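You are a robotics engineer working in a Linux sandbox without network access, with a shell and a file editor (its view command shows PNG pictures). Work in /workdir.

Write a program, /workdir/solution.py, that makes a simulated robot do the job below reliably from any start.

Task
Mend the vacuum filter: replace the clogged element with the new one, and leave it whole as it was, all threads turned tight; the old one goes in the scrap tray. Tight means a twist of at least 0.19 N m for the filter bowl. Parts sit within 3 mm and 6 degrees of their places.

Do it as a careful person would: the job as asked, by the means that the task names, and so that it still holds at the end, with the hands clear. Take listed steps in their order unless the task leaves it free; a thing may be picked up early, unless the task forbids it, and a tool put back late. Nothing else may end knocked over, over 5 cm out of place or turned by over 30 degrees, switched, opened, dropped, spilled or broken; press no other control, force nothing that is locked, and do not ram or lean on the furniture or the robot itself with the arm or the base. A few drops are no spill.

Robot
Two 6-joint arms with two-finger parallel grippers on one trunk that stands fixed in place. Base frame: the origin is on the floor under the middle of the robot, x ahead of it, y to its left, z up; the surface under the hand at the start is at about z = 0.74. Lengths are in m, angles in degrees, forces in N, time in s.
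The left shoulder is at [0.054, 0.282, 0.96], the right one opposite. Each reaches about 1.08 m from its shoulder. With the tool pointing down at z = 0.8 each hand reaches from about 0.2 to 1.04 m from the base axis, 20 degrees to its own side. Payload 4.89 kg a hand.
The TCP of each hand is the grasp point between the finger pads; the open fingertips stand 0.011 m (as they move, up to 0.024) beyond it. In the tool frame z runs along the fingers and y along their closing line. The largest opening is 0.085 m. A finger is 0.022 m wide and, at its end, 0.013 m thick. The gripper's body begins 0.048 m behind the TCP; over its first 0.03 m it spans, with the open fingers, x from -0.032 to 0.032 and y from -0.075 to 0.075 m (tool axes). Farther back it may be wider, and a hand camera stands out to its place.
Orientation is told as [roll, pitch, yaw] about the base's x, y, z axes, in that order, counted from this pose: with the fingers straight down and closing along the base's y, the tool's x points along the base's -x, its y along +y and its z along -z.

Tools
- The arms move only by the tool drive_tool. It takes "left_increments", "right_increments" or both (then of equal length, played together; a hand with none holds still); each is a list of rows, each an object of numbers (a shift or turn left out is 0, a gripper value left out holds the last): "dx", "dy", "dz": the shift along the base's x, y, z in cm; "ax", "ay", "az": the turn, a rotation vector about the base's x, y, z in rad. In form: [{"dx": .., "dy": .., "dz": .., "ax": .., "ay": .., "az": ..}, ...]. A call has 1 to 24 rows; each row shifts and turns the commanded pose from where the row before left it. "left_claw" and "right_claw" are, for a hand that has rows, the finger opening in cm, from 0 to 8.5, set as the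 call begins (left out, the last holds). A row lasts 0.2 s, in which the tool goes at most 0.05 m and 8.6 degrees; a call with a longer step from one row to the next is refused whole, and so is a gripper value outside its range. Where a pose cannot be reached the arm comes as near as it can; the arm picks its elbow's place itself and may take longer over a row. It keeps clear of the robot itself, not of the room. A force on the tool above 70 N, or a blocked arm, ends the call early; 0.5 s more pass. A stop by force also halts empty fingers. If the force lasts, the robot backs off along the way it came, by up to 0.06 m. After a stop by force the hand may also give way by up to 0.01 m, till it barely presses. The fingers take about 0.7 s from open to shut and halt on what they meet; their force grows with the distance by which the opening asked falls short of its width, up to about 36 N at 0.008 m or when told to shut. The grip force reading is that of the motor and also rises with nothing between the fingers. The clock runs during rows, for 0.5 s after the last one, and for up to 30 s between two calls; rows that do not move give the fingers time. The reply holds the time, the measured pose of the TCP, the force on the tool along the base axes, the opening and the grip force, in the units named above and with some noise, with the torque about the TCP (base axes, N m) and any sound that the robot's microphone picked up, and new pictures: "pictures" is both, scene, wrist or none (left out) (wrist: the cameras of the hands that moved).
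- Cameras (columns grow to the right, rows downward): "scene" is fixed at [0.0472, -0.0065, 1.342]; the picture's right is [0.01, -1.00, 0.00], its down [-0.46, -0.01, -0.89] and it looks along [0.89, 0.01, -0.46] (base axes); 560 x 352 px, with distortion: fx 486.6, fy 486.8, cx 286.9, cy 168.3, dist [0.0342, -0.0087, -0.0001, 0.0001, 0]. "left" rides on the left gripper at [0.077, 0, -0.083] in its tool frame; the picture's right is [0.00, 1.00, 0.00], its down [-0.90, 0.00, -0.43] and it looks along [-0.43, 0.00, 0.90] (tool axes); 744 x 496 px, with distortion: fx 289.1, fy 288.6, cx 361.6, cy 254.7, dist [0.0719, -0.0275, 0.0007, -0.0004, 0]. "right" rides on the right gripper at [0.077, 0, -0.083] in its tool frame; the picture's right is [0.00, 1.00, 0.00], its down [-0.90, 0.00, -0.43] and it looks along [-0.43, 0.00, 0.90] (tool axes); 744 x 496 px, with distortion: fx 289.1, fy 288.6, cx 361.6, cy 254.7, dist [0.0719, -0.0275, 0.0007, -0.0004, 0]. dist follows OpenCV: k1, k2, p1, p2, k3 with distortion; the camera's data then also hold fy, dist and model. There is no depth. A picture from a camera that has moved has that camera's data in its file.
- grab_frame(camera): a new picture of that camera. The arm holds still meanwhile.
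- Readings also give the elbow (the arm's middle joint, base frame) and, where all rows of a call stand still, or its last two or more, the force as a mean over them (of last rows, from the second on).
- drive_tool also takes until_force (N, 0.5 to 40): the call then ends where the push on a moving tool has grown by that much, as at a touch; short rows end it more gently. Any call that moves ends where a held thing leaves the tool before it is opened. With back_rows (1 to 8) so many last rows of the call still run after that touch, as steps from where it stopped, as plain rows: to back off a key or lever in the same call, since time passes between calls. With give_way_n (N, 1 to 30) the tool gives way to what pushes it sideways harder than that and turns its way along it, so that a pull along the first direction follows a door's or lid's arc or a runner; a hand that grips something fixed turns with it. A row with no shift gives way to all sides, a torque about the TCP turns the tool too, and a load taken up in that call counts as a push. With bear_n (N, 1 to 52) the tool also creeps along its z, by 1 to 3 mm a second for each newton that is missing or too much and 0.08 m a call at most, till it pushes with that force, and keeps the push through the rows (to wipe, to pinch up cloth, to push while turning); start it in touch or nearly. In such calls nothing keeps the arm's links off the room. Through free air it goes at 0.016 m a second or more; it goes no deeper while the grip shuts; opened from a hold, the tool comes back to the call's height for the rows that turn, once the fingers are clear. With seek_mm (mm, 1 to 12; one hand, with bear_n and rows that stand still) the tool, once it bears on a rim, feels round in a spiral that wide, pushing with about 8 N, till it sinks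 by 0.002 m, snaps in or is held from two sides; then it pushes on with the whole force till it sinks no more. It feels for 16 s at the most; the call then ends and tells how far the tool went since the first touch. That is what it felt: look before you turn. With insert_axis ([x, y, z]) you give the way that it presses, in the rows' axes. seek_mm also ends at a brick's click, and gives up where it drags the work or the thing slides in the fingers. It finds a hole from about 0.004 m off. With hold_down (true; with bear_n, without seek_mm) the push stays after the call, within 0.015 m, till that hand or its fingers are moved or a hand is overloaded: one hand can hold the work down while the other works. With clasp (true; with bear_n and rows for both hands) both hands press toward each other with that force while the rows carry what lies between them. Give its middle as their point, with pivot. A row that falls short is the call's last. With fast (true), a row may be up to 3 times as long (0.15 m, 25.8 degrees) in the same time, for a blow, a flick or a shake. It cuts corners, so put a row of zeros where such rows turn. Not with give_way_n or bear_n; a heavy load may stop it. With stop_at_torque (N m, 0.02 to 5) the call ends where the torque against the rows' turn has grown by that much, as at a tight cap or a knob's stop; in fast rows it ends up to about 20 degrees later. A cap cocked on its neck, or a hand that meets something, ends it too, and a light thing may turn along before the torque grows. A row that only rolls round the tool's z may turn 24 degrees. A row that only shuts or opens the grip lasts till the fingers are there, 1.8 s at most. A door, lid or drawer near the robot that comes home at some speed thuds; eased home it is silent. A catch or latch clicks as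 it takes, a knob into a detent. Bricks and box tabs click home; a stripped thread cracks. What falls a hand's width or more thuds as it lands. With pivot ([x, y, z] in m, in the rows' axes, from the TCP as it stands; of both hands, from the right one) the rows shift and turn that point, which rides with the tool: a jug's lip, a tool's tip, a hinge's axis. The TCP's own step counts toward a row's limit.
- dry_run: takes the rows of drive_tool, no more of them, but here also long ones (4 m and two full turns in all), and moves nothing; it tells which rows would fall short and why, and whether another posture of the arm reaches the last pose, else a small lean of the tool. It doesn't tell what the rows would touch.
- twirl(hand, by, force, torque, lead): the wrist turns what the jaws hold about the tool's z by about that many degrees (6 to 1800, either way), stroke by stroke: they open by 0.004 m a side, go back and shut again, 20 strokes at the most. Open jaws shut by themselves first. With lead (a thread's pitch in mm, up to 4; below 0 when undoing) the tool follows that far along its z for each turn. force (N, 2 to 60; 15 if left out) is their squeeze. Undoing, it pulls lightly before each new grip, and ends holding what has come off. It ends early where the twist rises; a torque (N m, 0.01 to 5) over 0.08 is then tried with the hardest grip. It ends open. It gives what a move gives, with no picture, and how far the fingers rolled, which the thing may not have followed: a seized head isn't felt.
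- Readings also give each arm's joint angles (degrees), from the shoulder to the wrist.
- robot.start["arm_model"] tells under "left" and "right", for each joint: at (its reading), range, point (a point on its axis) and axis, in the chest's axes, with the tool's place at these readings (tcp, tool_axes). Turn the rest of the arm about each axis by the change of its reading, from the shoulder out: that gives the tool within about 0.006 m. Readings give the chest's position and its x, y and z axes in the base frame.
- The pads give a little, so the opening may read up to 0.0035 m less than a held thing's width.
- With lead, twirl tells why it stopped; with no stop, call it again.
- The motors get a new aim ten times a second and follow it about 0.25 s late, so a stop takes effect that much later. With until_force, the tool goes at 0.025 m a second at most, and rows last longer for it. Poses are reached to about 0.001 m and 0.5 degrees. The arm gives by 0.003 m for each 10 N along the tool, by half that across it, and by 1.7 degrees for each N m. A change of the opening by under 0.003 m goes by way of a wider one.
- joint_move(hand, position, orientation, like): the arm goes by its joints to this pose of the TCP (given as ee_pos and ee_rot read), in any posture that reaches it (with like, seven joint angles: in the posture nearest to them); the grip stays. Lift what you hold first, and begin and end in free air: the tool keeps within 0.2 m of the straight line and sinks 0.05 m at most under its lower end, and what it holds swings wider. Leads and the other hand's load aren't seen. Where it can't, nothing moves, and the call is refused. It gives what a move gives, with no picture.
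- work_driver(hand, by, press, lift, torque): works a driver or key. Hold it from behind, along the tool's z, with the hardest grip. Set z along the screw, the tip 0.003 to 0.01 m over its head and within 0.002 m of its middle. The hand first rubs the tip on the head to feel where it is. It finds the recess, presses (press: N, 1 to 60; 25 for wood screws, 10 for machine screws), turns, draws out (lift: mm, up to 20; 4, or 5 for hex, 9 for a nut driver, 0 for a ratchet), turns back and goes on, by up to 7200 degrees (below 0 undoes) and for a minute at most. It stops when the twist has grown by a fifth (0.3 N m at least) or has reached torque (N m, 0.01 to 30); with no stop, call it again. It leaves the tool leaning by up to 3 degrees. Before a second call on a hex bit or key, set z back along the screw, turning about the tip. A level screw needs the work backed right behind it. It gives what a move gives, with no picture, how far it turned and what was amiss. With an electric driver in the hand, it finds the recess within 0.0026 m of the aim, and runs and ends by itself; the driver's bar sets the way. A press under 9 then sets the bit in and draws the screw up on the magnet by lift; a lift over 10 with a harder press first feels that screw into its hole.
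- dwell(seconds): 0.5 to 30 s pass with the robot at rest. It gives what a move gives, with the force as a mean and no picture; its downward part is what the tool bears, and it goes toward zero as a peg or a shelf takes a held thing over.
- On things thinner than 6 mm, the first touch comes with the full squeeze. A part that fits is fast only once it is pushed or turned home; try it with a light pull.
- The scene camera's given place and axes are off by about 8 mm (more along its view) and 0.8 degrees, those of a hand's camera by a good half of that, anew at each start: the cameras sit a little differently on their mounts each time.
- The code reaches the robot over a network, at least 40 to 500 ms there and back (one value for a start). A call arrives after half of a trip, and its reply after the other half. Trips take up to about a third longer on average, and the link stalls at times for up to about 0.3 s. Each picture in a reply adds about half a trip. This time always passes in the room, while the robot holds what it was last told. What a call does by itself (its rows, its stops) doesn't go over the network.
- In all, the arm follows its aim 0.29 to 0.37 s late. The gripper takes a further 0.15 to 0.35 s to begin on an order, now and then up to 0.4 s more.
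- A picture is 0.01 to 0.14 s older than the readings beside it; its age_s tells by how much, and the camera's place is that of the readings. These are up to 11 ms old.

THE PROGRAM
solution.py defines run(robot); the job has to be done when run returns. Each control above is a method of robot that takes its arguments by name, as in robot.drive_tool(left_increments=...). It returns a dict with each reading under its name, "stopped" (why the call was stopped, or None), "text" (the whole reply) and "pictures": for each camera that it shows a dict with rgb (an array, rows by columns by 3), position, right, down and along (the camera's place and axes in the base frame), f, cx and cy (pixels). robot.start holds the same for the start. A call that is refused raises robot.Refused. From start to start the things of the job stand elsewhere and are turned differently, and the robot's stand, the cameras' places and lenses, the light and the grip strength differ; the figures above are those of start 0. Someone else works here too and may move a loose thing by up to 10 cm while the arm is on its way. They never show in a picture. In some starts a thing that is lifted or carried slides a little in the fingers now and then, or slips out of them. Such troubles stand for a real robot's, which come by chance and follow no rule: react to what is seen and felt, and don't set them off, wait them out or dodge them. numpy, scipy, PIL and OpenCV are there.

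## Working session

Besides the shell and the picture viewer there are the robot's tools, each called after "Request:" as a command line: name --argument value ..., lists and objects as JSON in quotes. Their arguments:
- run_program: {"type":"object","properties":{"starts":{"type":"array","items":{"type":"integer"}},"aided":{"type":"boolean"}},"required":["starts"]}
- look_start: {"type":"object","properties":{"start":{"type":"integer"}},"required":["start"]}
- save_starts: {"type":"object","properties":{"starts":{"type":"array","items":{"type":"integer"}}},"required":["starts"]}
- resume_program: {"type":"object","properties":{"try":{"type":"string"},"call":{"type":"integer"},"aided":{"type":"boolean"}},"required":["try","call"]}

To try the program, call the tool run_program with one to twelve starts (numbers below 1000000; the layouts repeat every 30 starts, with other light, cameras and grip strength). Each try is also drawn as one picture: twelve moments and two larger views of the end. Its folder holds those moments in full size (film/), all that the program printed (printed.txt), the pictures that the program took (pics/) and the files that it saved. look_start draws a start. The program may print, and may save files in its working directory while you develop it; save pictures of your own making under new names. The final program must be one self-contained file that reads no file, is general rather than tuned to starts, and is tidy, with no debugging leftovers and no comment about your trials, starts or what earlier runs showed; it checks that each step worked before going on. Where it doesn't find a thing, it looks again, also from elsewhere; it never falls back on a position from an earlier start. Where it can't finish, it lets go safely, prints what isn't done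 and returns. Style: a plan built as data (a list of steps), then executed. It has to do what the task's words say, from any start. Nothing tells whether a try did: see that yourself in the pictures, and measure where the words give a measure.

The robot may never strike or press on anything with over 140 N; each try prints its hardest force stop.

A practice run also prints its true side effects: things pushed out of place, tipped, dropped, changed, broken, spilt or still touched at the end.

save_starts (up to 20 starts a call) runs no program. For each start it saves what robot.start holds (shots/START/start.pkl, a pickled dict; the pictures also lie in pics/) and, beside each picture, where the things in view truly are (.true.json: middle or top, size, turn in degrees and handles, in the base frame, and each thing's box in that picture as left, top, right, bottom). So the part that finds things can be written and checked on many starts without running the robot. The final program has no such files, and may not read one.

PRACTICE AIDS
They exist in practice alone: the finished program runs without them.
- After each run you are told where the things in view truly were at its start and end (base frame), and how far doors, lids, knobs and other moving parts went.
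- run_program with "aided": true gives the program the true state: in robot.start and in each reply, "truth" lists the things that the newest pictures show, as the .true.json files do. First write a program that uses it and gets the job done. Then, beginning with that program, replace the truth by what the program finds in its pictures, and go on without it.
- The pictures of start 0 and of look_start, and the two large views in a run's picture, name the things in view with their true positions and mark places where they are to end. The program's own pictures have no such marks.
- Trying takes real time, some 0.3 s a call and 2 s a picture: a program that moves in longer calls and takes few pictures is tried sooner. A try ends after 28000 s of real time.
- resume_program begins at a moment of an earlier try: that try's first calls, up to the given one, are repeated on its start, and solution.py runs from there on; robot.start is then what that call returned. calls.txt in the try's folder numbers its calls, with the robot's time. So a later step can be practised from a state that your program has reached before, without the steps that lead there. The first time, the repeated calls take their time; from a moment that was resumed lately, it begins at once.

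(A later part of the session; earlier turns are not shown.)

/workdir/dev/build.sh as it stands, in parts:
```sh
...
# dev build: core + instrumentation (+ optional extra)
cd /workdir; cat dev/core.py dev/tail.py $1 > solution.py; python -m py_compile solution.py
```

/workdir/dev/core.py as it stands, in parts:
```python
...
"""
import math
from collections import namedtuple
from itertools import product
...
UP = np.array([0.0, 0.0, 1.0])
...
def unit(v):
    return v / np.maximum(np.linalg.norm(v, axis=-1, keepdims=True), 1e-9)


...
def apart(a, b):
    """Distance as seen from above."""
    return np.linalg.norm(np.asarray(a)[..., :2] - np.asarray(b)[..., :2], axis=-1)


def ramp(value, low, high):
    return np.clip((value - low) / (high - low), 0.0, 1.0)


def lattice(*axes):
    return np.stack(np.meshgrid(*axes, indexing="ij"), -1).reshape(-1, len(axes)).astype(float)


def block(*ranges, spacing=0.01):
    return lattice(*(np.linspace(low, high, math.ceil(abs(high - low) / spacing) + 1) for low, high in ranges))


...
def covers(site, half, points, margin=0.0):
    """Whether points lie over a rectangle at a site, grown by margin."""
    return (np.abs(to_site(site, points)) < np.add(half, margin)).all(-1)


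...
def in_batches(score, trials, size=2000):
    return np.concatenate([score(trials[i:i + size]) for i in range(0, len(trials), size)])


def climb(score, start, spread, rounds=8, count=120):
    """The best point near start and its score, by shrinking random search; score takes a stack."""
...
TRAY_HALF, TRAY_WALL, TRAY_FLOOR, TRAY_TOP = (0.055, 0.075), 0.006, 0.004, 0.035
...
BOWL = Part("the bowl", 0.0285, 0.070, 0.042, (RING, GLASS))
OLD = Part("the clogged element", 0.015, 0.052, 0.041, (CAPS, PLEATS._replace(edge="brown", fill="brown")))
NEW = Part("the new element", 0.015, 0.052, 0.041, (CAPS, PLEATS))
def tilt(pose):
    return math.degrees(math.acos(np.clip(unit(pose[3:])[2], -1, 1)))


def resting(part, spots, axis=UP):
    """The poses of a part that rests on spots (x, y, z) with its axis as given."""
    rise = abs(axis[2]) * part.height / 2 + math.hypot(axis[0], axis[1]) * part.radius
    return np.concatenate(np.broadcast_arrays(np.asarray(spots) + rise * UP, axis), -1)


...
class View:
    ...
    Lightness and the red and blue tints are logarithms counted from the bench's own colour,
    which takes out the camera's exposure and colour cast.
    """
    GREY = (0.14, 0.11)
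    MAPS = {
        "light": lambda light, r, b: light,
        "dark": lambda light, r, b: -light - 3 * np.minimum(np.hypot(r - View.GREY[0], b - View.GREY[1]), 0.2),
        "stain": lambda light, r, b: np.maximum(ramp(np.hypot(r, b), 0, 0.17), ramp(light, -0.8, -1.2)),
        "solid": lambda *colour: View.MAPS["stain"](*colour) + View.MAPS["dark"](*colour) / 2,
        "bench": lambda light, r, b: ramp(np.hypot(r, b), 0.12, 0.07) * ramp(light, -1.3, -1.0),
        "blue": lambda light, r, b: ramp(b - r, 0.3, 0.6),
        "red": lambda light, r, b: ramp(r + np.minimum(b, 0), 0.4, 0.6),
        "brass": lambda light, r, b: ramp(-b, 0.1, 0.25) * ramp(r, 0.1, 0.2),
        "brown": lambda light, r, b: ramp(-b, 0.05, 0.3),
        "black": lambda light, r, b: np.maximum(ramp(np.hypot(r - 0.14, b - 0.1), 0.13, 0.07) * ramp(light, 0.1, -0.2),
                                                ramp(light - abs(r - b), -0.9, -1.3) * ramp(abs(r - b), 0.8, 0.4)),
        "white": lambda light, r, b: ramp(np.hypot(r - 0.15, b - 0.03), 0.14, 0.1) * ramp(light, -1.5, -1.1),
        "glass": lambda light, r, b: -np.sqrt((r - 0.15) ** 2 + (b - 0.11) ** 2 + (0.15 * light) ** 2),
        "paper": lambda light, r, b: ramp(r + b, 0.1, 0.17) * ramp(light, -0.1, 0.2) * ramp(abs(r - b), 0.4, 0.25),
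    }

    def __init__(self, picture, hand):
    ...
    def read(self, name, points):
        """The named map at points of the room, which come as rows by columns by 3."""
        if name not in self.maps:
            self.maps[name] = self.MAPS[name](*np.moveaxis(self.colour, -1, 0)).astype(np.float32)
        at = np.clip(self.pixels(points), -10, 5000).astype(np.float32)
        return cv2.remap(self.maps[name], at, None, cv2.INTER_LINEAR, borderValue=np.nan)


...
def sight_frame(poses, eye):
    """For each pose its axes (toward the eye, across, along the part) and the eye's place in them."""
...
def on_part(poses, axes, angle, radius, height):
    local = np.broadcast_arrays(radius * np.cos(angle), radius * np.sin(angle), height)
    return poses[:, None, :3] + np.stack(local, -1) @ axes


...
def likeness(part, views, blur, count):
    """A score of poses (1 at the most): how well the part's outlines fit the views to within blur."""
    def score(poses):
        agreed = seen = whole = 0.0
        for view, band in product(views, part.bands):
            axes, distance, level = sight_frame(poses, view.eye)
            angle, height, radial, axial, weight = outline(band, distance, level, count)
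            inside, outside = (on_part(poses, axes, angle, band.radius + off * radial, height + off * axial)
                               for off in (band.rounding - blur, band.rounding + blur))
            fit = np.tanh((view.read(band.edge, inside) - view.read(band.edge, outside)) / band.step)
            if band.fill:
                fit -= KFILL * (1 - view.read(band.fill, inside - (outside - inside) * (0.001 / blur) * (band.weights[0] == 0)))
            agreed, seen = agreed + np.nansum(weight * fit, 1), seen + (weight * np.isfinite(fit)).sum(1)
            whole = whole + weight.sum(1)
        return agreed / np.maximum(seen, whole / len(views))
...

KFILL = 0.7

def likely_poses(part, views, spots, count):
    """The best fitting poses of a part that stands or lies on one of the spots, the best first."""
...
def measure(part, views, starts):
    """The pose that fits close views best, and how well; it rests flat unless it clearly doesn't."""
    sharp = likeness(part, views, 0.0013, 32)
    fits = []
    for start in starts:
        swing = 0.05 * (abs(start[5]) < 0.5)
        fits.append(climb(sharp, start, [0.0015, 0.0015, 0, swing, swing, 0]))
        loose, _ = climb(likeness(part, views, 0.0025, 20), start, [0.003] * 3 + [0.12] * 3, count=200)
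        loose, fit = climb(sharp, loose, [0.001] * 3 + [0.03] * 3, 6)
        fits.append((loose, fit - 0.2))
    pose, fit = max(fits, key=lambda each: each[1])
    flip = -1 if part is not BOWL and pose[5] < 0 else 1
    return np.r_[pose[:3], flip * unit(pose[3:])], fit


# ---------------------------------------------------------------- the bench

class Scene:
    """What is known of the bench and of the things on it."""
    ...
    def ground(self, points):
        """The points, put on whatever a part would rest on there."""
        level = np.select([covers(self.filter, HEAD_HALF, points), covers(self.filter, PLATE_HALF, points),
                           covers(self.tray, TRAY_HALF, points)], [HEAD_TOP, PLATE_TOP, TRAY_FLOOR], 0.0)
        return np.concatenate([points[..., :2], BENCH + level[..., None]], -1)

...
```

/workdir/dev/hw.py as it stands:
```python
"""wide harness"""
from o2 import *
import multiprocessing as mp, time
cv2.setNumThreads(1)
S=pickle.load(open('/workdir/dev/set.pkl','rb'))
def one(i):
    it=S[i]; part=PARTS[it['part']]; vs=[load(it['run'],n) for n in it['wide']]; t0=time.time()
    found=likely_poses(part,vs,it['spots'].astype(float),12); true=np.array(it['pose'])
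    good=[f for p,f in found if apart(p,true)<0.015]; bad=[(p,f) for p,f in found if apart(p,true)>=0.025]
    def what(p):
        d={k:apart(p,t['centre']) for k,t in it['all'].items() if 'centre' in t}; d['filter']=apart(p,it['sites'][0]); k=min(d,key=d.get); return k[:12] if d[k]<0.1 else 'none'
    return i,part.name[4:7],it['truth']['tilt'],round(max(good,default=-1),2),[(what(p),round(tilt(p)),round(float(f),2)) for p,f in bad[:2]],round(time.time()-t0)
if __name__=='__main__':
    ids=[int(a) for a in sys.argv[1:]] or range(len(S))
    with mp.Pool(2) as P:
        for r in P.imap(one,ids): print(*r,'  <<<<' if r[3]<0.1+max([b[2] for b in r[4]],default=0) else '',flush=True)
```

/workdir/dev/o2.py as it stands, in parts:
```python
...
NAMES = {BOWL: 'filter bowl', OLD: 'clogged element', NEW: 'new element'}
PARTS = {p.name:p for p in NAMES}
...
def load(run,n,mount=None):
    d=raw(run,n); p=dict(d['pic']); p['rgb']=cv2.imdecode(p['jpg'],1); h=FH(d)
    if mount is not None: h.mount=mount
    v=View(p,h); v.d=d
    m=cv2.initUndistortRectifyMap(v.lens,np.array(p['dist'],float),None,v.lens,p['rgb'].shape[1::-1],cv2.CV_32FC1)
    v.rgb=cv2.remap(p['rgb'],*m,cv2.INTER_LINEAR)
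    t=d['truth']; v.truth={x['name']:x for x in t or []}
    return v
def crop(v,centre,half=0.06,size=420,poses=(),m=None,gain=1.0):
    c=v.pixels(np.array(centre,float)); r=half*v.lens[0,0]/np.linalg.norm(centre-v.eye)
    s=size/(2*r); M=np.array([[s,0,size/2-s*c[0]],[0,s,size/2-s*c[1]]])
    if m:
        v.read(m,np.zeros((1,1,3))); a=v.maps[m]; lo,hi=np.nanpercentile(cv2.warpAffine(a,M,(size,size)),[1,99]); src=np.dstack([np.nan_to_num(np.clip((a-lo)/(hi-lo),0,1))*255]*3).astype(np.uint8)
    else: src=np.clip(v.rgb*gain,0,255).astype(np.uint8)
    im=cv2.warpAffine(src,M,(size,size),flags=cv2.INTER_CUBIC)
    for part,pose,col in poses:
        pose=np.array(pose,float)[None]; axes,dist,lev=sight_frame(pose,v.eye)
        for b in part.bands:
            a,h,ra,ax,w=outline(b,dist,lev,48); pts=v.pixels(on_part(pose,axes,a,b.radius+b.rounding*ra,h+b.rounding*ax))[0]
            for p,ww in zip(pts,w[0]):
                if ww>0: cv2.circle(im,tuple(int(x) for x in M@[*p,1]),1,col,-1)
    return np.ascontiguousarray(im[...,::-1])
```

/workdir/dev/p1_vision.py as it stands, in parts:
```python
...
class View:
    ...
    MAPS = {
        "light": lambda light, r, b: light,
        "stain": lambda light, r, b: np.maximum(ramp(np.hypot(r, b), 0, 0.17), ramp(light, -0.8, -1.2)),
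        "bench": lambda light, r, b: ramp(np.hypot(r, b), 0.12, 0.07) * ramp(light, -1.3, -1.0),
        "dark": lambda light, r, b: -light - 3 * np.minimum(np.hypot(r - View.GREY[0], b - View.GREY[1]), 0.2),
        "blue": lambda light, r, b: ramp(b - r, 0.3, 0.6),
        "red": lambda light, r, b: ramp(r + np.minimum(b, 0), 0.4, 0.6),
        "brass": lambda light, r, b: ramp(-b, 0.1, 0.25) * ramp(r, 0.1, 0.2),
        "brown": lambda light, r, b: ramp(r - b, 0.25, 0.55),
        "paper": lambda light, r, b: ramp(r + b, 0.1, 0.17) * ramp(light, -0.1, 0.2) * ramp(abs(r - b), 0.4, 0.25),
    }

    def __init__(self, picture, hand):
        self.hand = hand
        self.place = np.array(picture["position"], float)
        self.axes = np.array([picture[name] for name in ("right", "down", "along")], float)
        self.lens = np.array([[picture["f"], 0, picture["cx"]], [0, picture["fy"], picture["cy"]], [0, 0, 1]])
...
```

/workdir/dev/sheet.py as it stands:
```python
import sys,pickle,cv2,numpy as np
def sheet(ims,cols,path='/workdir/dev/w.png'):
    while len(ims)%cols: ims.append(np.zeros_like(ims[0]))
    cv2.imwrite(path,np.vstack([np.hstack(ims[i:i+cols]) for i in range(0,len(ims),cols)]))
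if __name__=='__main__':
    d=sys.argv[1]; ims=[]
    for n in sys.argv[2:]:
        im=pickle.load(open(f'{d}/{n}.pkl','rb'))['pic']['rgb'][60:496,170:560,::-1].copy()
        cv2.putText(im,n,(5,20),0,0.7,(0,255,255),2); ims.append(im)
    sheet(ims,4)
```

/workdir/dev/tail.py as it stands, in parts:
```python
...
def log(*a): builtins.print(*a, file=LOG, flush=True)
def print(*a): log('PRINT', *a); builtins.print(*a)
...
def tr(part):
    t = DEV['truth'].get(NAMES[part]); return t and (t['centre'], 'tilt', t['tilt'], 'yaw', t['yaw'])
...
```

View /workdir/dev/w.png

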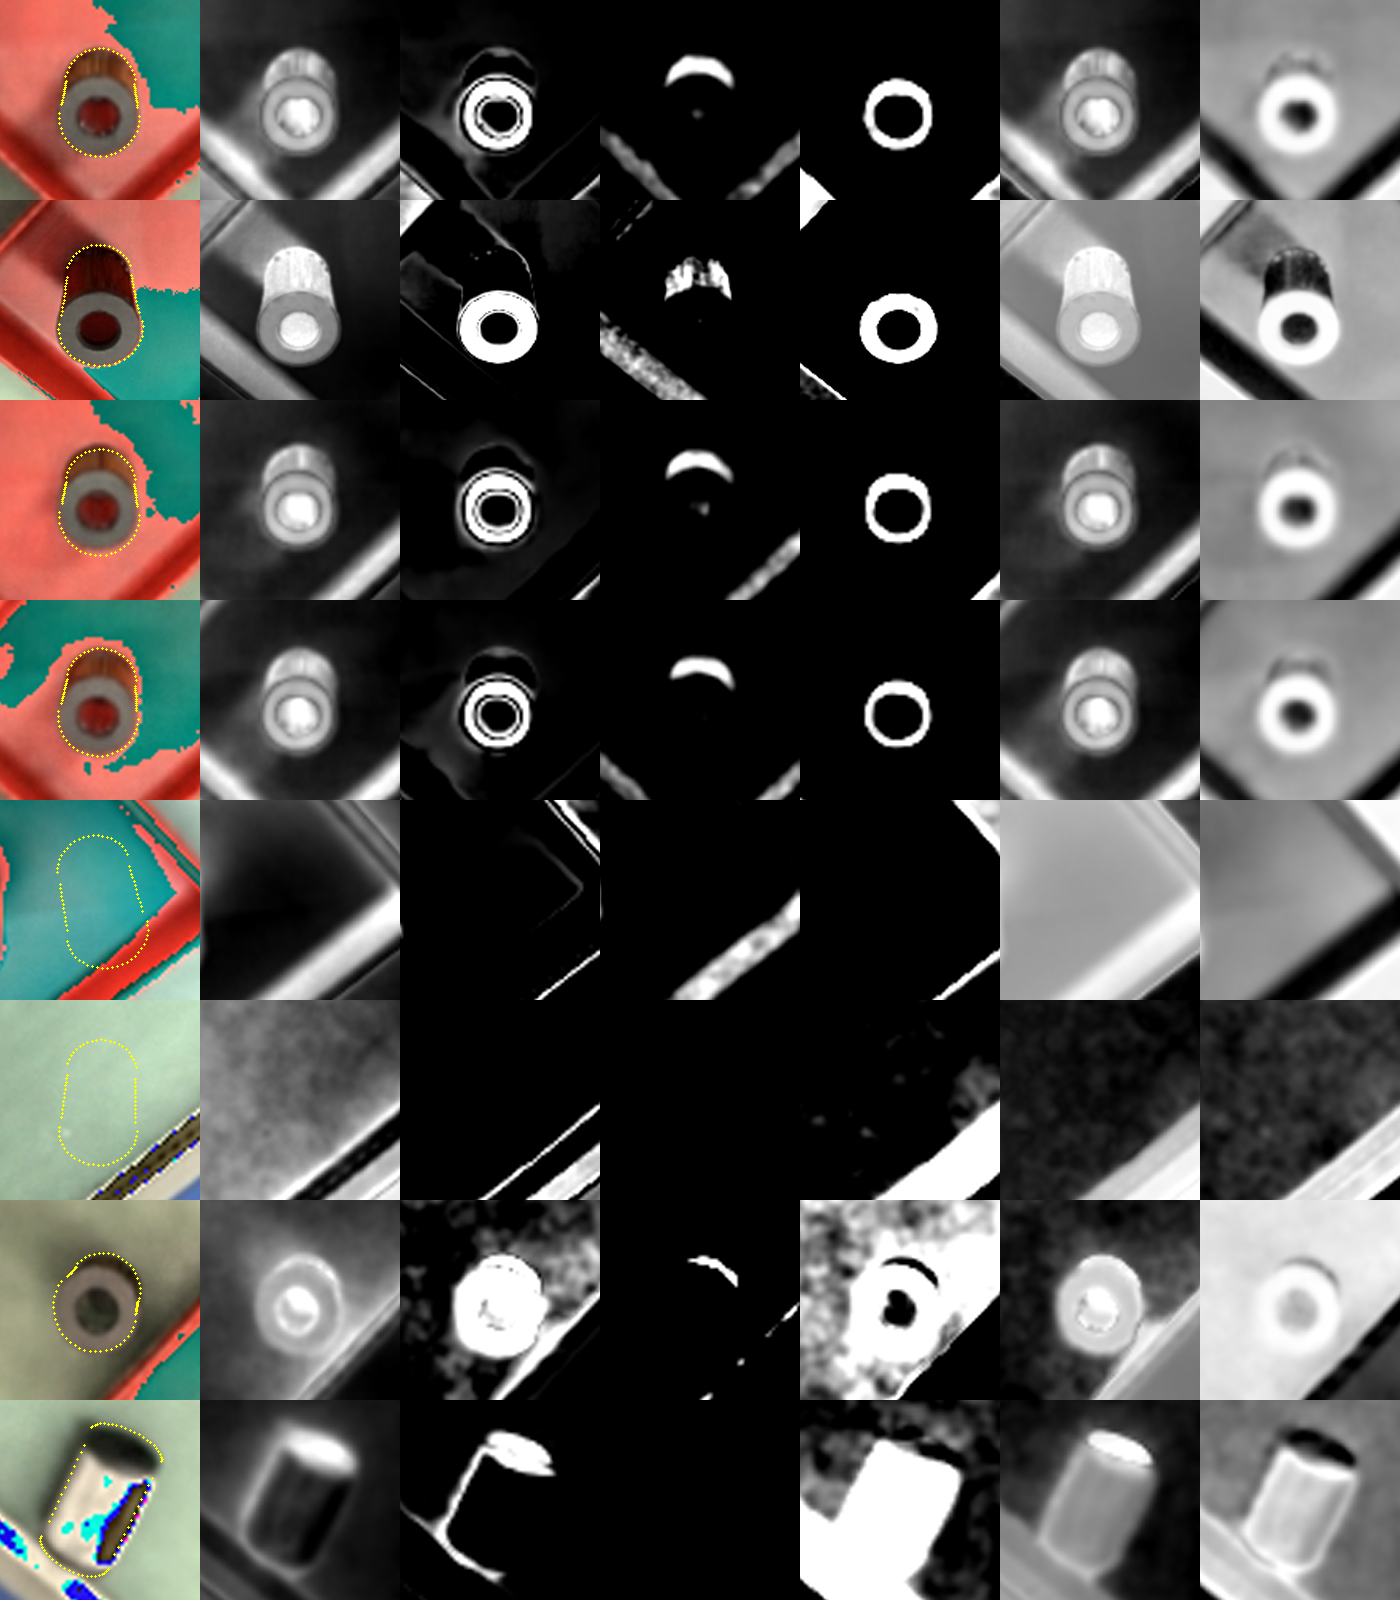

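```bash
cd /workdir; python - <<'EOF'
s=open('dev/core.py').read()
s=s.replace('ramp(-b, 0.05, 0.3),','ramp(r - b, 0.25, 0.55),')
s=s.replace('PLEATS._replace(edge="brown", fill="brown")','PLEATS._replace(fill="brown")')
s=s.replace("KFILL = 0.7","KFILL = 0.6")
s=s.replace("fits.append((loose, fit - 0.2))","fits.append((loose, fit - LOOSE))").replace("KFILL = 0.6","KFILL = 0.6\nLOOSE = 0.1")
open('dev/core.py','w').write(s)
o=open('dev/o2.py').read()
o=o.replace("np.clip(v.rgb*gain,0,255)","np.clip(v.rgb*float(gain),0,255)")
open('dev/o2.py','w').write(o)
EOF
cat > dev/mkclose.py <<'EOF'
"""close-view pairs: drops + every measure() of the logged runs"""
from o2 import *
import re, ast
S=pickle.load(open('/workdir/dev/set.pkl','rb')); out=[]
for it in S: out.append(dict(run=it['run'],part=it['part'],close=it['close'],lead=np.array(it['pose']),pose=np.array(it['pose']),sites=it['sites'],all=it['all']))
for run in sys.argv[1:]:
    views=[]; lead=None; neg=0
    for l in open(f'/workdir/runs/{run}/log.txt'):
        m=re.search(r'VIEW v(\d+)',l)
        if m: views.append(int(m[1]))
        if '* measure' in l:
            name=re.search(r"\('(the [a-z ]+)'",l)[1]; p=ast.literal_eval(re.search(r"', (\[.*?\], \[.*?\])",l)[1]); lead=np.r_[p[0],p[1]]
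            vs=[load(run,n) for n in views[-2:]]; tr={**vs[0].truth,**vs[1].truth}; t=tr.get(NAMES[PARTS[name]]); pose=None
            if t and apart(t['centre'],lead)<0.03:
                c=np.array(t['centre']); a=np.radians(np.arange(0,360,2.)); th=np.radians(t['tilt'])
                poses=np.c_[np.tile(c,(len(a),1)),np.sin(th)*np.cos(a),np.sin(th)*np.sin(a),np.full(len(a),np.cos(th))]
                pose=poses[likeness(PARTS[name],vs,0.002,32)(poses).argmax()]
            elif any(o['run']==run and o['pose'] is None and o['part']==name and apart(o['lead'],lead)<0.03 for o in out): continue
            out.append(dict(run=run,part=name,close=views[-2:],lead=lead,pose=pose,sites=vs[0].d['sites'],all=tr))
pickle.dump(out,open('/workdir/dev/close.pkl','wb')); print(len(out),sum(o['pose'] is None for o in out))
EOF
dev/py dev/mkclose.py 012_start1 013_start0 013_start7 013_start10 013_start15
cat > dev/hc.py <<'EOF'
"""close harness"""
from o2 import *
import multiprocessing as mp, time
cv2.setNumThreads(1)
S=pickle.load(open('/workdir/dev/close.pkl','rb'))
def one(i):
    it=S[i]; part=PARTS[it['part']]; vs=[load(it['run'],n) for n in it['close']]
    sc=Scene(); sc.filter,sc.tray,sc.leaflet=it['sites']; rng=np.random.default_rng(i)
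    def go(part):
        lead=resting(part,sc.ground(it['lead'][:3]+rng.normal(0,0.004,3)))
        return sc.measure(part,vs,lead) if hasattr(sc,'measure') else measure(part,vs,[lead]+[p for p,_ in likely_poses(part,vs,sc.ground(lead[:3]+block((-0.02,0.02),(-0.02,0.02),(0,0),spacing=0.004)),5)[:2]])
    pose,fit=go(part); others=[]
    for o in NAMES:
        t=it['all'].get(NAMES[o])
        if o is not part and OTH and not (t and apart(t['centre'],it['lead'])<0.06): others.append((o.name[4:7],round(float(go(o)[1]),2)))
    head=f"{i:3} {part.name[4:7]} {'filter' if apart(it['lead'],sc.filter)<0.05 else 'tray' if covers(sc.tray,TRAY_HALF,it['lead']) else '':6}"
    if it['pose'] is None: return f"{head} NEG fit {fit:.2f} tilt {tilt(pose):.0f} {others}"
    true=it['pose']; e=(pose-true)[:3]*1000; d=pose[3:]@true[3:]; ang=np.degrees(np.arccos(np.clip(d if part is BOWL else abs(d),-1,1)))
    return f"{head} t{tilt(true):3.0f} z{true[2]:.3f} fit {fit:.2f} exy {np.hypot(*e[:2]):.1f} ez {e[2]:.1f} ang {ang:.0f} {others}"+('  <<<<' if np.linalg.norm(e)>3 or ang>6 or fit<0.45 else '')
OTH='-o' in sys.argv
if __name__=='__main__':
    ids=[int(a) for a in sys.argv[1:] if a!='-o'] or range(len(S))
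    with mp.Pool(2) as P:
        for r in sorted(P.map(one,ids),key=lambda l:l[4:]): print(r,flush=True)
EOF
time dev/py dev/hc.py -o
```

```text
135 20
 93 bow        NEG fit -0.01 tilt 90 [('clo', -0.1), ('new', -0.02)]
 88 bow        NEG fit -0.01 tilt 90 [('clo', -0.16), ('new', -0.03)]
 90 bow        NEG fit -0.01 tilt 90 [('clo', -0.18), ('new', -0.1)]
 82 bow        NEG fit -0.04 tilt 90 [('clo', -0.13), ('new', -0.03)]
 89 bow        NEG fit -0.05 tilt 90 [('clo', -0.18), ('new', -0.06)]
 85 bow        NEG fit -0.08 tilt 90 [('clo', -0.04), ('new', -0.07)]
 86 bow        NEG fit 0.00 tilt 90 [('clo', -0.06), ('new', 0.17)]
 95 bow        NEG fit 0.01 tilt 118 [('clo', -0.2), ('new', -0.05)]
 83 bow        NEG fit 0.01 tilt 90 [('clo', -0.21), ('new', -0.06)]
 87 bow        NEG fit 0.02 tilt 96 [('clo', -0.14), ('new', -0.11)]
 94 bow        NEG fit 0.13 tilt 90 [('clo', 0.24), ('new', 0.06)]
 81 bow        NEG fit 0.16 tilt 16 [('clo', 0.33), ('new', 0.13)]
 70 bow        t  0 z0.775 fit 0.55 exy 0.5 ez 0.0 ang 0 [('clo', -0.04), ('new', 0.1)]
121 bow        t  0 z0.775 fit 0.58 exy 1.5 ez 0.0 ang 0 [('clo', 0.03), ('new', 0.15)]
 49 bow        t  0 z0.775 fit 0.59 exy 0.1 ez 0.0 ang 0 [('clo', 0.14), ('new', 0.25)]
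  3 bow        t  0 z0.775 fit 0.60 exy 0.3 ez 0.0 ang 0 [('clo', 0.01), ('new', 0.14)]
 60 bow        t  0 z0.775 fit 0.60 exy 0.9 ez 0.0 ang 0 [('clo', -0.01), ('new', 0.11)]
  9 bow        t  0 z0.775 fit 0.61 exy 0.4 ez 0.0 ang 0 [('clo', -0.05), ('new', 0.2)]
 98 bow        t  0 z0.775 fit 0.62 exy 0.3 ez 0.0 ang 0 [('clo', 0.02), ('new', 0.18)]
103 bow        t  0 z0.775 fit 0.62 exy 0.6 ez 0.0 ang 0 [('clo', 0.05), ('new', 0.18)]
 12 bow        t  0 z0.775 fit 0.64 exy 1.1 ez 0.0 ang 0 [('clo', 0.01), ('new', 0.14)]
  0 bow        t  0 z0.775 fit 0.66 exy 0.8 ez 0.0 ang 0 [('clo', 0.04), ('new', 0.19)]
131 bow        t  0 z0.775 fit 0.67 exy 0.4 ez 0.0 ang 0 [('clo', 0.04), ('new', 0.17)]
 52 bow        t  0 z0.775 fit 0.67 exy 0.8 ez 0.0 ang 0 [('clo', 0.05), ('new', 0.18)]
116 bow        t  0 z0.775 fit 0.67 exy 1.1 ez 0.0 ang 0 [('clo', -0.0), ('new', 0.15)]
126 bow        t  0 z0.775 fit 0.68 exy 0.6 ez 0.0 ang 0 [('clo', 0.03), ('new', 0.17)]
 31 bow        t  0 z0.775 fit 0.70 exy 0.4 ez 0.0 ang 0 [('clo', 0.07), ('new', 0.2)]
 76 bow        t  0 z0.775 fit 0.70 exy 1.6 ez 0.0 ang 0 [('clo', 0.04), ('new', 0.15)]
 63 bow        t  0 z0.775 fit 0.71 exy 0.4 ez 0.0 ang 0 [('clo', 0.12), ('new', 0.25)]
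108 bow        t  0 z0.775 fit 0.73 exy 0.2 ez 0.0 ang 0 [('clo', 0.06), ('new', 0.18)]
 20 bow        t 92 z0.768 fit 0.63 exy 2.4 ez 0.5 ang 4 [('clo', 0.25), ('new', 0.44)]
  6 bow        t 92 z0.768 fit 0.64 exy 1.9 ez 0.5 ang 2 [('clo', 0.18), ('new', 0.44)]
 17 bow        t 92 z0.768 fit 0.66 exy 1.2 ez 0.5 ang 2 [('clo', 0.12), ('new', 0.32)]
 46 bow        t 92 z0.768 fit 0.67 exy 0.5 ez -0.7 ang 1 [('clo', 0.3), ('new', 0.57)]
 40 bow        t 92 z0.768 fit 0.67 exy 2.0 ez 0.5 ang 3 [('clo', 0.17), ('new', 0.35)]
 14 bow        t 92 z0.768 fit 0.68 exy 2.7 ez 0.5 ang 4 [('clo', 0.09), ('new', 0.36)]
 26 bow        t 92 z0.768 fit 0.69 exy 0.9 ez 0.5 ang 2 [('clo', 0.21), ('new', 0.46)]
 37 bow        t 92 z0.768 fit 0.70 exy 1.4 ez 0.5 ang 2 [('clo', 0.2), ('new', 0.45)]
 43 bow        t 92 z0.768 fit 0.71 exy 2.1 ez -3.3 ang 2 [('clo', 0.27), ('new', 0.37)]  <<<<
 34 bow        t 92 z0.768 fit 0.72 exy 0.9 ez 0.5 ang 3 [('clo', 0.16), ('new', 0.4)]
 55 bow        t 92 z0.768 fit 0.78 exy 2.2 ez 0.5 ang 2 [('clo', 0.0), ('new', 0.27)]
 66 bow        t 97 z0.770 fit 0.67 exy 1.0 ez -2.1 ang 1 [('clo', 0.16), ('new', 0.3)]
 23 bow        t180 z0.775 fit 0.66 exy 0.6 ez 0.0 ang 0 [('clo', -0.1), ('new', 0.18)]
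 84 bow filter NEG fit 0.18 tilt 90 [('clo', -0.14)]
134 bow filter t  0 z0.817 fit 0.47 exy 1.8 ez 0.0 ang 0 [('clo', 0.22)]
125 bow filter t  0 z0.817 fit 0.48 exy 1.7 ez 0.0 ang 0 [('new', 0.47)]
 69 bow filter t  0 z0.817 fit 0.48 exy 1.8 ez 0.0 ang 0 [('new', 0.4)]
 96 bow filter t  0 z0.817 fit 0.50 exy 1.6 ez 0.0 ang 0 [('new', 0.35)]
106 bow filter t  0 z0.817 fit 0.51 exy 0.9 ez 0.0 ang 0 [('clo', 0.21)]
107 bow filter t  0 z0.817 fit 0.52 exy 1.1 ez 0.0 ang 0 [('new', 0.53)]
115 bow filter t  0 z0.817 fit 0.53 exy 0.3 ez 0.0 ang 0 [('new', 0.49)]
124 bow filter t  0 z0.817 fit 0.57 exy 1.0 ez 0.0 ang 0 [('clo', 0.3)]
 77 bow filter t  0 z0.826 fit 0.40 exy 0.5 ez -0.9 ang 0 [('clo', 0.16)]  <<<<
104 bow filter t  0 z0.826 fit 0.44 exy 1.5 ez -5.8 ang 5 [('clo', 0.14)]  <<<<
105 bow filter t  0 z0.826 fit 0.47 exy 1.5 ez -3.0 ang 2 [('clo', 0.16)]  <<<<
 78 bow filter t  0 z0.826 fit 0.49 exy 1.3 ez -3.1 ang 1 [('clo', 0.17)]  <<<<
132 bow filter t  0 z0.826 fit 0.50 exy 1.4 ez -2.5 ang 2 [('clo', 0.24)]
133 bow filter t  0 z0.826 fit 0.51 exy 1.0 ez -3.1 ang 2 [('clo', 0.24)]  <<<<
 97 bow filter t  0 z0.826 fit 0.53 exy 0.9 ez -2.6 ang 1 [('new', 0.26)]
123 bow filter t  0 z0.826 fit 0.54 exy 1.2 ez -2.5 ang 2 [('clo', 0.24)]
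122 bow filter t  0 z0.826 fit 0.55 exy 2.5 ez -3.5 ang 1 [('clo', 0.25)]  <<<<
 58 bow filter t  0 z0.826 fit 0.56 exy 1.2 ez 0.4 ang 1 [('new', 0.29)]
 29 bow filter t  0 z0.826 fit 0.61 exy 1.5 ez -1.8 ang 0 [('new', 0.41)]
 79 bow tray   NEG fit 0.01 tilt 90 [('new', 0.47)]
 91 bow tray   NEG fit 0.01 tilt 90 [('new', 0.47)]
 92 bow tray   NEG fit 0.05 tilt 90 [('new', 0.5)]
 80 bow tray   NEG fit 0.10 tilt 90 [('new', 0.42)]
 13 clo        t  0 z0.766 fit 0.57 exy 1.0 ez -5.0 ang 1 [('bow', 0.12), ('new', 0.54)]  <<<<
 41 clo        t  0 z0.766 fit 0.66 exy 0.4 ez -3.4 ang 1 [('bow', 0.12), ('new', 0.64)]  <<<<
 15 clo        t  0 z0.766 fit 0.80 exy 0.8 ez 0.0 ang 0 [('bow', 0.14), ('new', 0.79)]
 21 clo        t  0 z0.766 fit 0.82 exy 0.7 ez 0.0 ang 0 [('bow', 0.13), ('new', 0.79)]
  1 clo        t 90 z0.755 fit 0.43 exy 1.7 ez 0.0 ang 2 [('bow', 0.1), ('new', 0.15)]  <<<<
 61 clo        t 90 z0.755 fit 0.46 exy 1.2 ez 0.0 ang 1 [('bow', 0.01), ('new', 0.19)]
 18 clo        t 90 z0.755 fit 0.50 exy 1.1 ez 0.0 ang 4 [('bow', 0.17)]
 35 clo        t 90 z0.755 fit 0.64 exy 0.8 ez 0.0 ang 1 [('bow', 0.09), ('new', 0.37)]
 53 clo        t 90 z0.755 fit 0.68 exy 1.4 ez 0.0 ang 2 [('bow', 0.1), ('new', 0.4)]
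 47 clo        t 97 z0.758 fit 0.51 exy 1.2 ez -3.0 ang 7 [('bow', 0.06), ('new', 0.23)]  <<<<
 71 clo filter t  0 z0.808 fit 0.57 exy 1.0 ez 0.0 ang 0 [('bow', 0.09), ('new', 0.59)]
109 clo filter t  0 z0.808 fit 0.60 exy 0.6 ez 0.0 ang 0 [('bow', 0.09), ('new', 0.62)]
 99 clo filter t  0 z0.808 fit 0.60 exy 2.3 ez 0.0 ang 0 [('bow', 0.05), ('new', 0.59)]
117 clo filter t  0 z0.808 fit 0.63 exy 0.4 ez 0.0 ang 0 [('bow', 0.14), ('new', 0.61)]
127 clo filter t  0 z0.808 fit 0.63 exy 1.1 ez 0.0 ang 0 [('bow', 0.07), ('new', 0.64)]
 44 clo filter t 50 z0.813 fit 0.23 exy 2.4 ez -9.4 ang 47 [('bow', 0.19), ('new', 0.07)]  <<<<
 67 clo tray   t  0 z0.770 fit 0.46 exy 2.2 ez -5.5 ang 2 [('bow', 0.07), ('new', 0.34)]  <<<<
 72 clo tray   t  0 z0.770 fit 0.49 exy 1.1 ez -5.8 ang 0 [('bow', 0.02), ('new', 0.43)]  <<<<
128 clo tray   t  0 z0.770 fit 0.51 exy 0.3 ez -4.8 ang 1 [('bow', 0.08), ('new', 0.45)]  <<<<
100 clo tray   t  0 z0.770 fit 0.53 exy 0.6 ez -4.7 ang 1 [('bow', 0.08), ('new', 0.46)]  <<<<
 38 clo tray   t  0 z0.770 fit 0.53 exy 0.9 ez -4.4 ang 1 [('bow', 0.04), ('new', 0.48)]  <<<<
 50 clo tray   t  0 z0.770 fit 0.53 exy 0.9 ez -4.5 ang 1 [('bow', 0.07), ('new', 0.5)]  <<<<
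 64 clo tray   t  0 z0.770 fit 0.53 exy 1.0 ez 0.0 ang 0 [('bow', 0.07), ('new', 0.49)]
110 clo tray   t  0 z0.770 fit 0.53 exy 2.0 ez 0.0 ang 0 [('bow', 0.07), ('new', 0.47)]
  7 clo tray   t  0 z0.770 fit 0.54 exy 1.0 ez -3.4 ang 0 [('bow', 0.03), ('new', 0.48)]  <<<<
  4 clo tray   t  0 z0.770 fit 0.55 exy 1.2 ez 0.0 ang 0 [('bow', 0.04), ('new', 0.51)]
118 clo tray   t  0 z0.770 fit 0.56 exy 1.7 ez 0.0 ang 0 [('bow', 0.06), ('new', 0.5)]
 32 clo tray   t  0 z0.770 fit 0.57 exy 0.4 ez 0.0 ang 0 [('bow', 0.03), ('new', 0.54)]
 24 clo tray   t  0 z0.770 fit 0.57 exy 1.6 ez 0.0 ang 0 [('bow', 0.01), ('new', 0.51)]
 56 clo tray   t  0 z0.770 fit 0.59 exy 1.9 ez 0.0 ang 0 [('bow', 0.06), ('new', 0.53)]
 27 clo tray   t 90 z0.759 fit 0.29 exy 0.9 ez 0.0 ang 0 [('bow', 0.06), ('new', 0.01)]  <<<<
 10 clo tray   t 90 z0.759 fit 0.34 exy 1.2 ez 0.0 ang 0 [('bow', 0.04), ('new', 0.06)]  <<<<
114 new        NEG fit 0.13 tilt 20 [('bow', 0.2), ('clo', 0.26)]
 39 new        t  0 z0.766 fit 0.67 exy 0.8 ez -3.6 ang 1 [('bow', 0.09), ('clo', 0.52)]  <<<<
 65 new        t  0 z0.766 fit 0.67 exy 10.1 ez 0.0 ang 0 [('bow', 0.09), ('clo', 0.47)]  <<<<
 62 new        t  0 z0.766 fit 0.72 exy 0.5 ez 0.0 ang 0 [('bow', 0.04), ('clo', 0.57)]
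 74 new        t  0 z0.766 fit 0.72 exy 1.5 ez 0.0 ang 0 [('bow', -0.01), ('clo', 0.57)]
 73 new        t  0 z0.766 fit 0.73 exy 1.2 ez -5.6 ang 1 [('bow', 0.02), ('clo', 0.58)]  <<<<
 36 new        t  0 z0.766 fit 0.73 exy 1.4 ez 0.0 ang 0 [('bow', -0.02), ('clo', 0.58)]
 59 new        t  0 z0.766 fit 0.75 exy 0.8 ez 0.0 ang 0 [('bow', 0.15), ('clo', 0.62)]
 42 new        t  0 z0.766 fit 0.75 exy 1.7 ez -3.7 ang 0 [('bow', 0.05), ('clo', 0.6)]  <<<<
  8 new        t  0 z0.766 fit 0.78 exy 0.4 ez 0.0 ang 0 [('bow', 0.12), ('clo', 0.64)]
  5 new        t  0 z0.766 fit 0.79 exy 0.8 ez 0.0 ang 0 [('bow', 0.05), ('clo', 0.66)]
111 new        t  0 z0.766 fit 0.80 exy 1.1 ez 0.0 ang 0 [('bow', 0.05), ('clo', 0.65)]
 51 new        t  0 z0.766 fit 0.80 exy 1.4 ez 0.0 ang 0 [('bow', 0.02), ('clo', 0.66)]
 22 new        t  0 z0.766 fit 0.81 exy 0.3 ez 0.0 ang 0 [('bow', 0.06), ('clo', 0.66)]
119 new        t  0 z0.766 fit 0.86 exy 0.4 ez 0.0 ang 0 [('bow', 0.01), ('clo', 0.71)]
129 new        t  0 z0.766 fit 0.87 exy 1.5 ez 0.0 ang 0 [('bow', 0.0), ('clo', 0.71)]
101 new        t  0 z0.766 fit 0.90 exy 0.4 ez 0.0 ang 0 [('bow', 0.02), ('clo', 0.75)]
 28 new        t  0 z0.772 fit 0.52 exy 1.0 ez -1.0 ang 0 [('bow', 0.1), ('clo', 0.38)]
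 45 new        t 90 z0.755 fit 0.50 exy 0.6 ez 0.0 ang 0 [('bow', 0.12), ('clo', 0.22)]
 57 new        t 90 z0.755 fit 0.51 exy 1.4 ez 0.0 ang 1 [('bow', -0.03), ('clo', 0.24)]
 68 new        t 90 z0.755 fit 0.54 exy 0.8 ez 0.0 ang 1 [('bow', 0.03), ('clo', 0.26)]
 54 new        t 90 z0.755 fit 0.54 exy 1.0 ez 0.0 ang 1 [('bow', 0.02), ('clo', 0.27)]
 48 new        t 90 z0.755 fit 0.59 exy 1.0 ez 0.0 ang 2 [('bow', 0.08), ('clo', 0.32)]
  2 new        t 90 z0.755 fit 0.69 exy 1.7 ez 0.0 ang 0 [('bow', 0.1), ('clo', 0.42)]
 16 new        t 90 z0.755 fit 0.78 exy 0.3 ez 0.0 ang 0 [('bow', 0.09), ('clo', 0.51)]
 19 new        t100 z0.759 fit 0.43 exy 1.8 ez -4.0 ang 15 [('bow', 0.1)]  <<<<
 33 new        t180 z0.766 fit 0.78 exy 0.3 ez 0.0 ang 0 [('bow', 0.03), ('clo', 0.68)]
 11 new filter t  0 z0.808 fit 0.50 exy 0.6 ez 0.0 ang 0 [('bow', 0.13), ('clo', 0.34)]
120 new filter t  0 z0.808 fit 0.55 exy 0.6 ez 0.0 ang 0 [('bow', 0.17), ('clo', 0.39)]
102 new filter t  0 z0.808 fit 0.58 exy 1.5 ez 0.0 ang 0 [('bow', 0.21), ('clo', 0.43)]
 75 new filter t  0 z0.808 fit 0.59 exy 1.2 ez 0.0 ang 0 [('bow', 0.09), ('clo', 0.42)]
 25 new filter t  0 z0.808 fit 0.62 exy 1.1 ez 0.0 ang 0 [('bow', 0.13), ('clo', 0.49)]
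130 new filter t  0 z0.808 fit 0.66 exy 1.5 ez 0.0 ang 0 [('bow', 0.08), ('clo', 0.51)]
 30 new filter t  0 z0.887 fit 0.27 exy 3.5 ez -79.5 ang 12 []  <<<<
113 new tray   NEG fit -0.23 tilt 90 [('bow', -0.06)]
112 new tray   NEG fit 0.40 tilt 1 [('bow', 0.08)]
real	5m2.104s
user	9m43.612s
sys	0m1.923s
```

```bash
cd /workdir; python - <<'EOF'
s=open('dev/core.py').read()
def sub(a,b,new):
    global s
    i=s.index(a); j=s.index(b,i) if b else len(s); s=s[:i]+new+s[j:]
def rep(a,b):
    global s
    assert s.count(a)==1,(a,s.count(a)); s=s.replace(a,b)
rep("import math\n","import heapq\nimport math\n")
rep('''View.MAPS["dark"](*colour) / 2,''','''View.MAPS["dark"](*colour) / 2 - 1.5 * colour[2],''')
rep("ramp(r - b, 0.25, 0.55),","ramp(r - b, 0.25, 0.55) * ramp(-b, 0.0, 0.1),")
rep("fit -= KFILL * (1 - view.read(band.fill, inside - (outside - inside) * (0.001 / blur) * (band.weights[0] == 0)))","fit -= 0.5 * (1 - view.read(band.fill, inside))")
sub("KFILL = 0.6","# ---------------------------------------------------------------- the bench",'''def has_colour(part, pose, views):
    """Whether the side of a part that faces the camera has the part's own colour."""
    band = next(band for band in part.bands if band.fill and band.weights[2])
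    angle, share = lattice([-0.5, 0, 0.5], [0.3, 0.5, 0.7]).T
    values = [view.read(band.fill, on_part(pose[None], sight_frame(pose[None], view.eye)[0], angle, band.radius,
                                           band.low + share * (band.high - band.low))) for view in views]
    return np.nansum(values) > 0.4 * np.isfinite(values).sum()


def directions(tilts, step):
    lean, turn = np.radians(lattice(tilts, np.arange(0, 360, step))).T
    return np.unique(np.round(np.c_[np.sin(lean) * np.cos(turn), np.sin(lean) * np.sin(turn), np.cos(lean)], 6), axis=0)


def flat_poses(part, spots):
    """The ways in which a part can stand or lie on the spots; an element's two ends are alike."""
    axes = directions([0, 90, 180], 15)
    return np.vstack([resting(part, spots, axis) for axis in axes if part is BOWL or axis @ [0.01, 1, 1] > 0])


def likely_poses(part, views, trials, count, loose=False):
    """The best fitting poses near the trials, with their fits, the best first.

    They keep their heights and tilts unless loose.
    """
    values, found = in_batches(likeness(part, views, 0.003, 12), trials), []
    for _ in range(count):
        pose = trials[values.argmax()]
        values[(apart(trials, pose) < 0.012) & (trials[:, 3:] @ pose[3:] > 0.8)] = -2
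        found.append(refine(likeness(part, views, 0.002, 20), pose, 0.003, loose))
    return sorted(found, key=lambda each: -each[1])


def refine(score, pose, spread, loose=False):
    swing = 30 * spread * (loose or abs(pose[5]) < 0.5)
    pose, fit = climb(score, pose, [spread, spread, spread * loose, swing, swing, swing * loose], 6, 150 if loose else 60)
    return np.r_[pose[:3], unit(pose[3:])], fit


def measure(part, views, spots):
    """The pose near the spots that fits close views best, and how well; it rests flat unless it clearly doesn't."""
    flat = flat_poses(part, spots)
    perched = np.vstack([resting(part, spots + lift * UP, axis)
                         for lift, axis in product((0.0, 0.013), directions([0, 30, 55], 30))])
    sharp, best = likeness(part, views, 0.0013, 32), []
    for trials, loose in ((flat, False), (perched, True)):
        fits = [refine(sharp, pose, 0.0012, loose) for pose, _ in likely_poses(part, views, trials, 4, loose)[:2]]
        best.append(max(fits, key=lambda each: each[1]))
    (rested, rested_fit), (leaning, leaning_fit) = best
    alike = np.linalg.norm(leaning[:3] - rested[:3]) < 0.008 and abs(leaning[3:] @ rested[3:]) > 0.98
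    return leaning if leaning_fit > rested_fit + 0.1 and not alike else rested, max(rested_fit, leaning_fit)


''')
open('dev/core.py','w').write(s)
h=open('dev/hc.py').read()
i=h.index("        return sc.measure"); j=h.index("    pose,fit=go")
h=h[:i]+"        p,f=measure(part,vs,sc.ground(lead[:3]+block((-0.02,0.02),(-0.02,0.02),(0,0),spacing=0.005))); return p,f if has_colour(part,p,vs) else f-1\n"+h[j:]
h=h.replace("np.linalg.norm(e)>3 or ang>6 or fit<0.45","np.hypot(*e[:2])>2.5 or ang>6 or fit<0.42")
h=h.replace("if o is not part and OTH and","if o is not part and o is not BOWL and OTH and i%2 and")
open('dev/hc.py','w').write(h)
w=open('dev/hw.py').read()
w=w.replace("likely_poses(part,vs,it['spots'].astype(float),12)","likely_poses(part,vs,flat_poses(part,it['spots'].astype(float)),12)")
open('dev/hw.py','w').write(w)
EOF
time dev/py dev/hc.py -o > /tmp/hc.txt; grep "<<<\|NEG" /tmp/hc.txt; echo; python - <<'EOF'
import re,collections,numpy as np
G=collections.defaultdict(list); O=collections.defaultdict(list)
for l in open('/tmp/hc.txt'):
    m=re.match(r'\s*\d+ (\w+) (\w*)\s+t\s*(\d+) z(\S+) fit (\S+) exy (\S+) ez (\S+)',l)
    if m:
        k=(m[1],m[2],'lie' if 45<int(m[3])<135 else 'up'); G[k].append([float(m[5]),float(m[6]),float(m[7])])
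        for n,f in re.findall(r"\('(\w+)', ([-\d.]+)\)",l): O[k+(n,)].append(float(f))
for k,v in G.items(): v=np.array(v); print(k,len(v),'fit',np.percentile(v[:,0],[0,50,100]).round(2),'exy',np.percentile(v[:,1],[50,100]).round(1),'ez',np.percentile(v[:,2],[0,100]))
print({k:max(v) for k,v in O.items() if max(v)>0.1})
EOF
```

```text
 85 bow        NEG fit -0.00 tilt 90 [('clo', 0.11), ('new', 0.11)]
 87 bow        NEG fit -0.95 tilt 90 [('clo', -0.95), ('new', 0.2)]
 89 bow        NEG fit -0.99 tilt 90 [('clo', -1.02), ('new', -0.02)]
 88 bow        NEG fit -0.99 tilt 90 []
 90 bow        NEG fit -1.00 tilt 90 []
 82 bow        NEG fit 0.00 tilt 90 []
 95 bow        NEG fit 0.02 tilt 90 [('clo', -1.05), ('new', 0.14)]
 83 bow        NEG fit 0.04 tilt 90 [('clo', -1.08), ('new', 0.05)]
 86 bow        NEG fit 0.04 tilt 90 []
 93 bow        NEG fit 0.06 tilt 90 [('clo', 0.1), ('new', 0.13)]
 94 bow        NEG fit 0.17 tilt 90 []
 81 bow        NEG fit 0.29 tilt 25 [('clo', 0.33), ('new', -0.66)]
 14 bow        t 92 z0.768 fit 0.70 exy 2.7 ez 0.5 ang 4 []  <<<<
 66 bow        t 97 z0.770 fit 0.61 exy 1.4 ez -1.5 ang 7 []  <<<<
 23 bow        t180 z0.775 fit -0.32 exy 0.7 ez 0.0 ang 0 [('clo', -0.92), ('new', 0.3)]  <<<<
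 84 bow filter NEG fit 0.30 tilt 45 []
 77 bow filter t  0 z0.826 fit -0.50 exy 2.6 ez -9.0 ang 0 [('clo', -0.73)]  <<<<
104 bow filter t  0 z0.826 fit 0.56 exy 3.1 ez -9.0 ang 0 []  <<<<
105 bow filter t  0 z0.826 fit 0.60 exy 2.6 ez -9.0 ang 0 [('clo', -0.69)]  <<<<
132 bow filter t  0 z0.826 fit 0.62 exy 2.5 ez -9.0 ang 0 []  <<<<
 97 bow filter t  0 z0.826 fit 0.66 exy 3.3 ez -9.0 ang 0 [('new', 0.33)]  <<<<
122 bow filter t  0 z0.826 fit 0.68 exy 4.1 ez -9.0 ang 0 []  <<<<
 79 bow tray   NEG fit -0.86 tilt 90 [('new', -0.37)]
 80 bow tray   NEG fit -0.86 tilt 90 []
 91 bow tray   NEG fit -0.88 tilt 90 [('new', -0.41)]
 92 bow tray   NEG fit -0.90 tilt 90 []
 47 clo        t 97 z0.758 fit 0.86 exy 0.6 ez -3.0 ang 7 [('new', -0.46)]  <<<<
114 new        NEG fit -0.68 tilt 90 []
 65 new        t  0 z0.766 fit 0.71 exy 10.2 ez 0.0 ang 0 [('clo', -0.46)]  <<<<
 19 new        t100 z0.759 fit 0.51 exy 2.0 ez -4.0 ang 15 []  <<<<
 30 new filter t  0 z0.887 fit 0.27 exy 12.8 ez -90.0 ang 90 []  <<<<
112 new tray   NEG fit -0.43 tilt 0 []
113 new tray   NEG fit -0.98 tilt 40 []

('bow', '', 'up') 19 fit [-0.32  0.68  0.75] exy [0.5 1.6] ez [0. 0.]
('bow', '', 'lie') 12 fit [0.61 0.68 0.8 ] exy [1.4 2.7] ez [-1.5  0.5]
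('bow', 'filter', 'up') 19 fit [-0.5   0.61  0.72] exy [1.8 4.1] ez [-9.   0.4]
('clo', '', 'up') 4 fit [0.73 0.84 0.9 ] exy [1.  1.4] ez [0. 0.]
('clo', '', 'lie') 6 fit [0.57 0.8  0.9 ] exy [0.8 1.5] ez [-3.  0.]
('clo', 'filter', 'up') 5 fit [0.77 0.77 0.81] exy [0.8 2.4] ez [0. 0.]
('clo', 'filter', 'lie') 1 fit [0.82 0.82 0.82] exy [0.6 0.6] ez [-0.5 -0.5]
('clo', 'tray', 'up') 14 fit [0.66 0.72 0.75] exy [1.2 1.9] ez [0. 0.]
('clo', 'tray', 'lie') 2 fit [0.67 0.68 0.69] exy [1.1 1.5] ez [0. 0.]
('new', '', 'up') 18 fit [0.58 0.82 0.9 ] exy [ 0.8 10.2] ez [-1.  0.]
('new', '', 'lie') 8 fit [0.47 0.55 0.75] exy [1.2 2. ] ez [-4.  0.]
('new', 'filter', 'up') 7 fit [0.27 0.72 0.78] exy [ 0.9 12.8] ez [-90.   0.]
{('bow', '', 'up', 'new'): 0.37, ('bow', '', 'lie', 'new'): 0.57, ('bow', 'filter', 'up', 'new'): 0.62}
real	2m13.462s
user	4m14.166s
sys	0m1.919s
```

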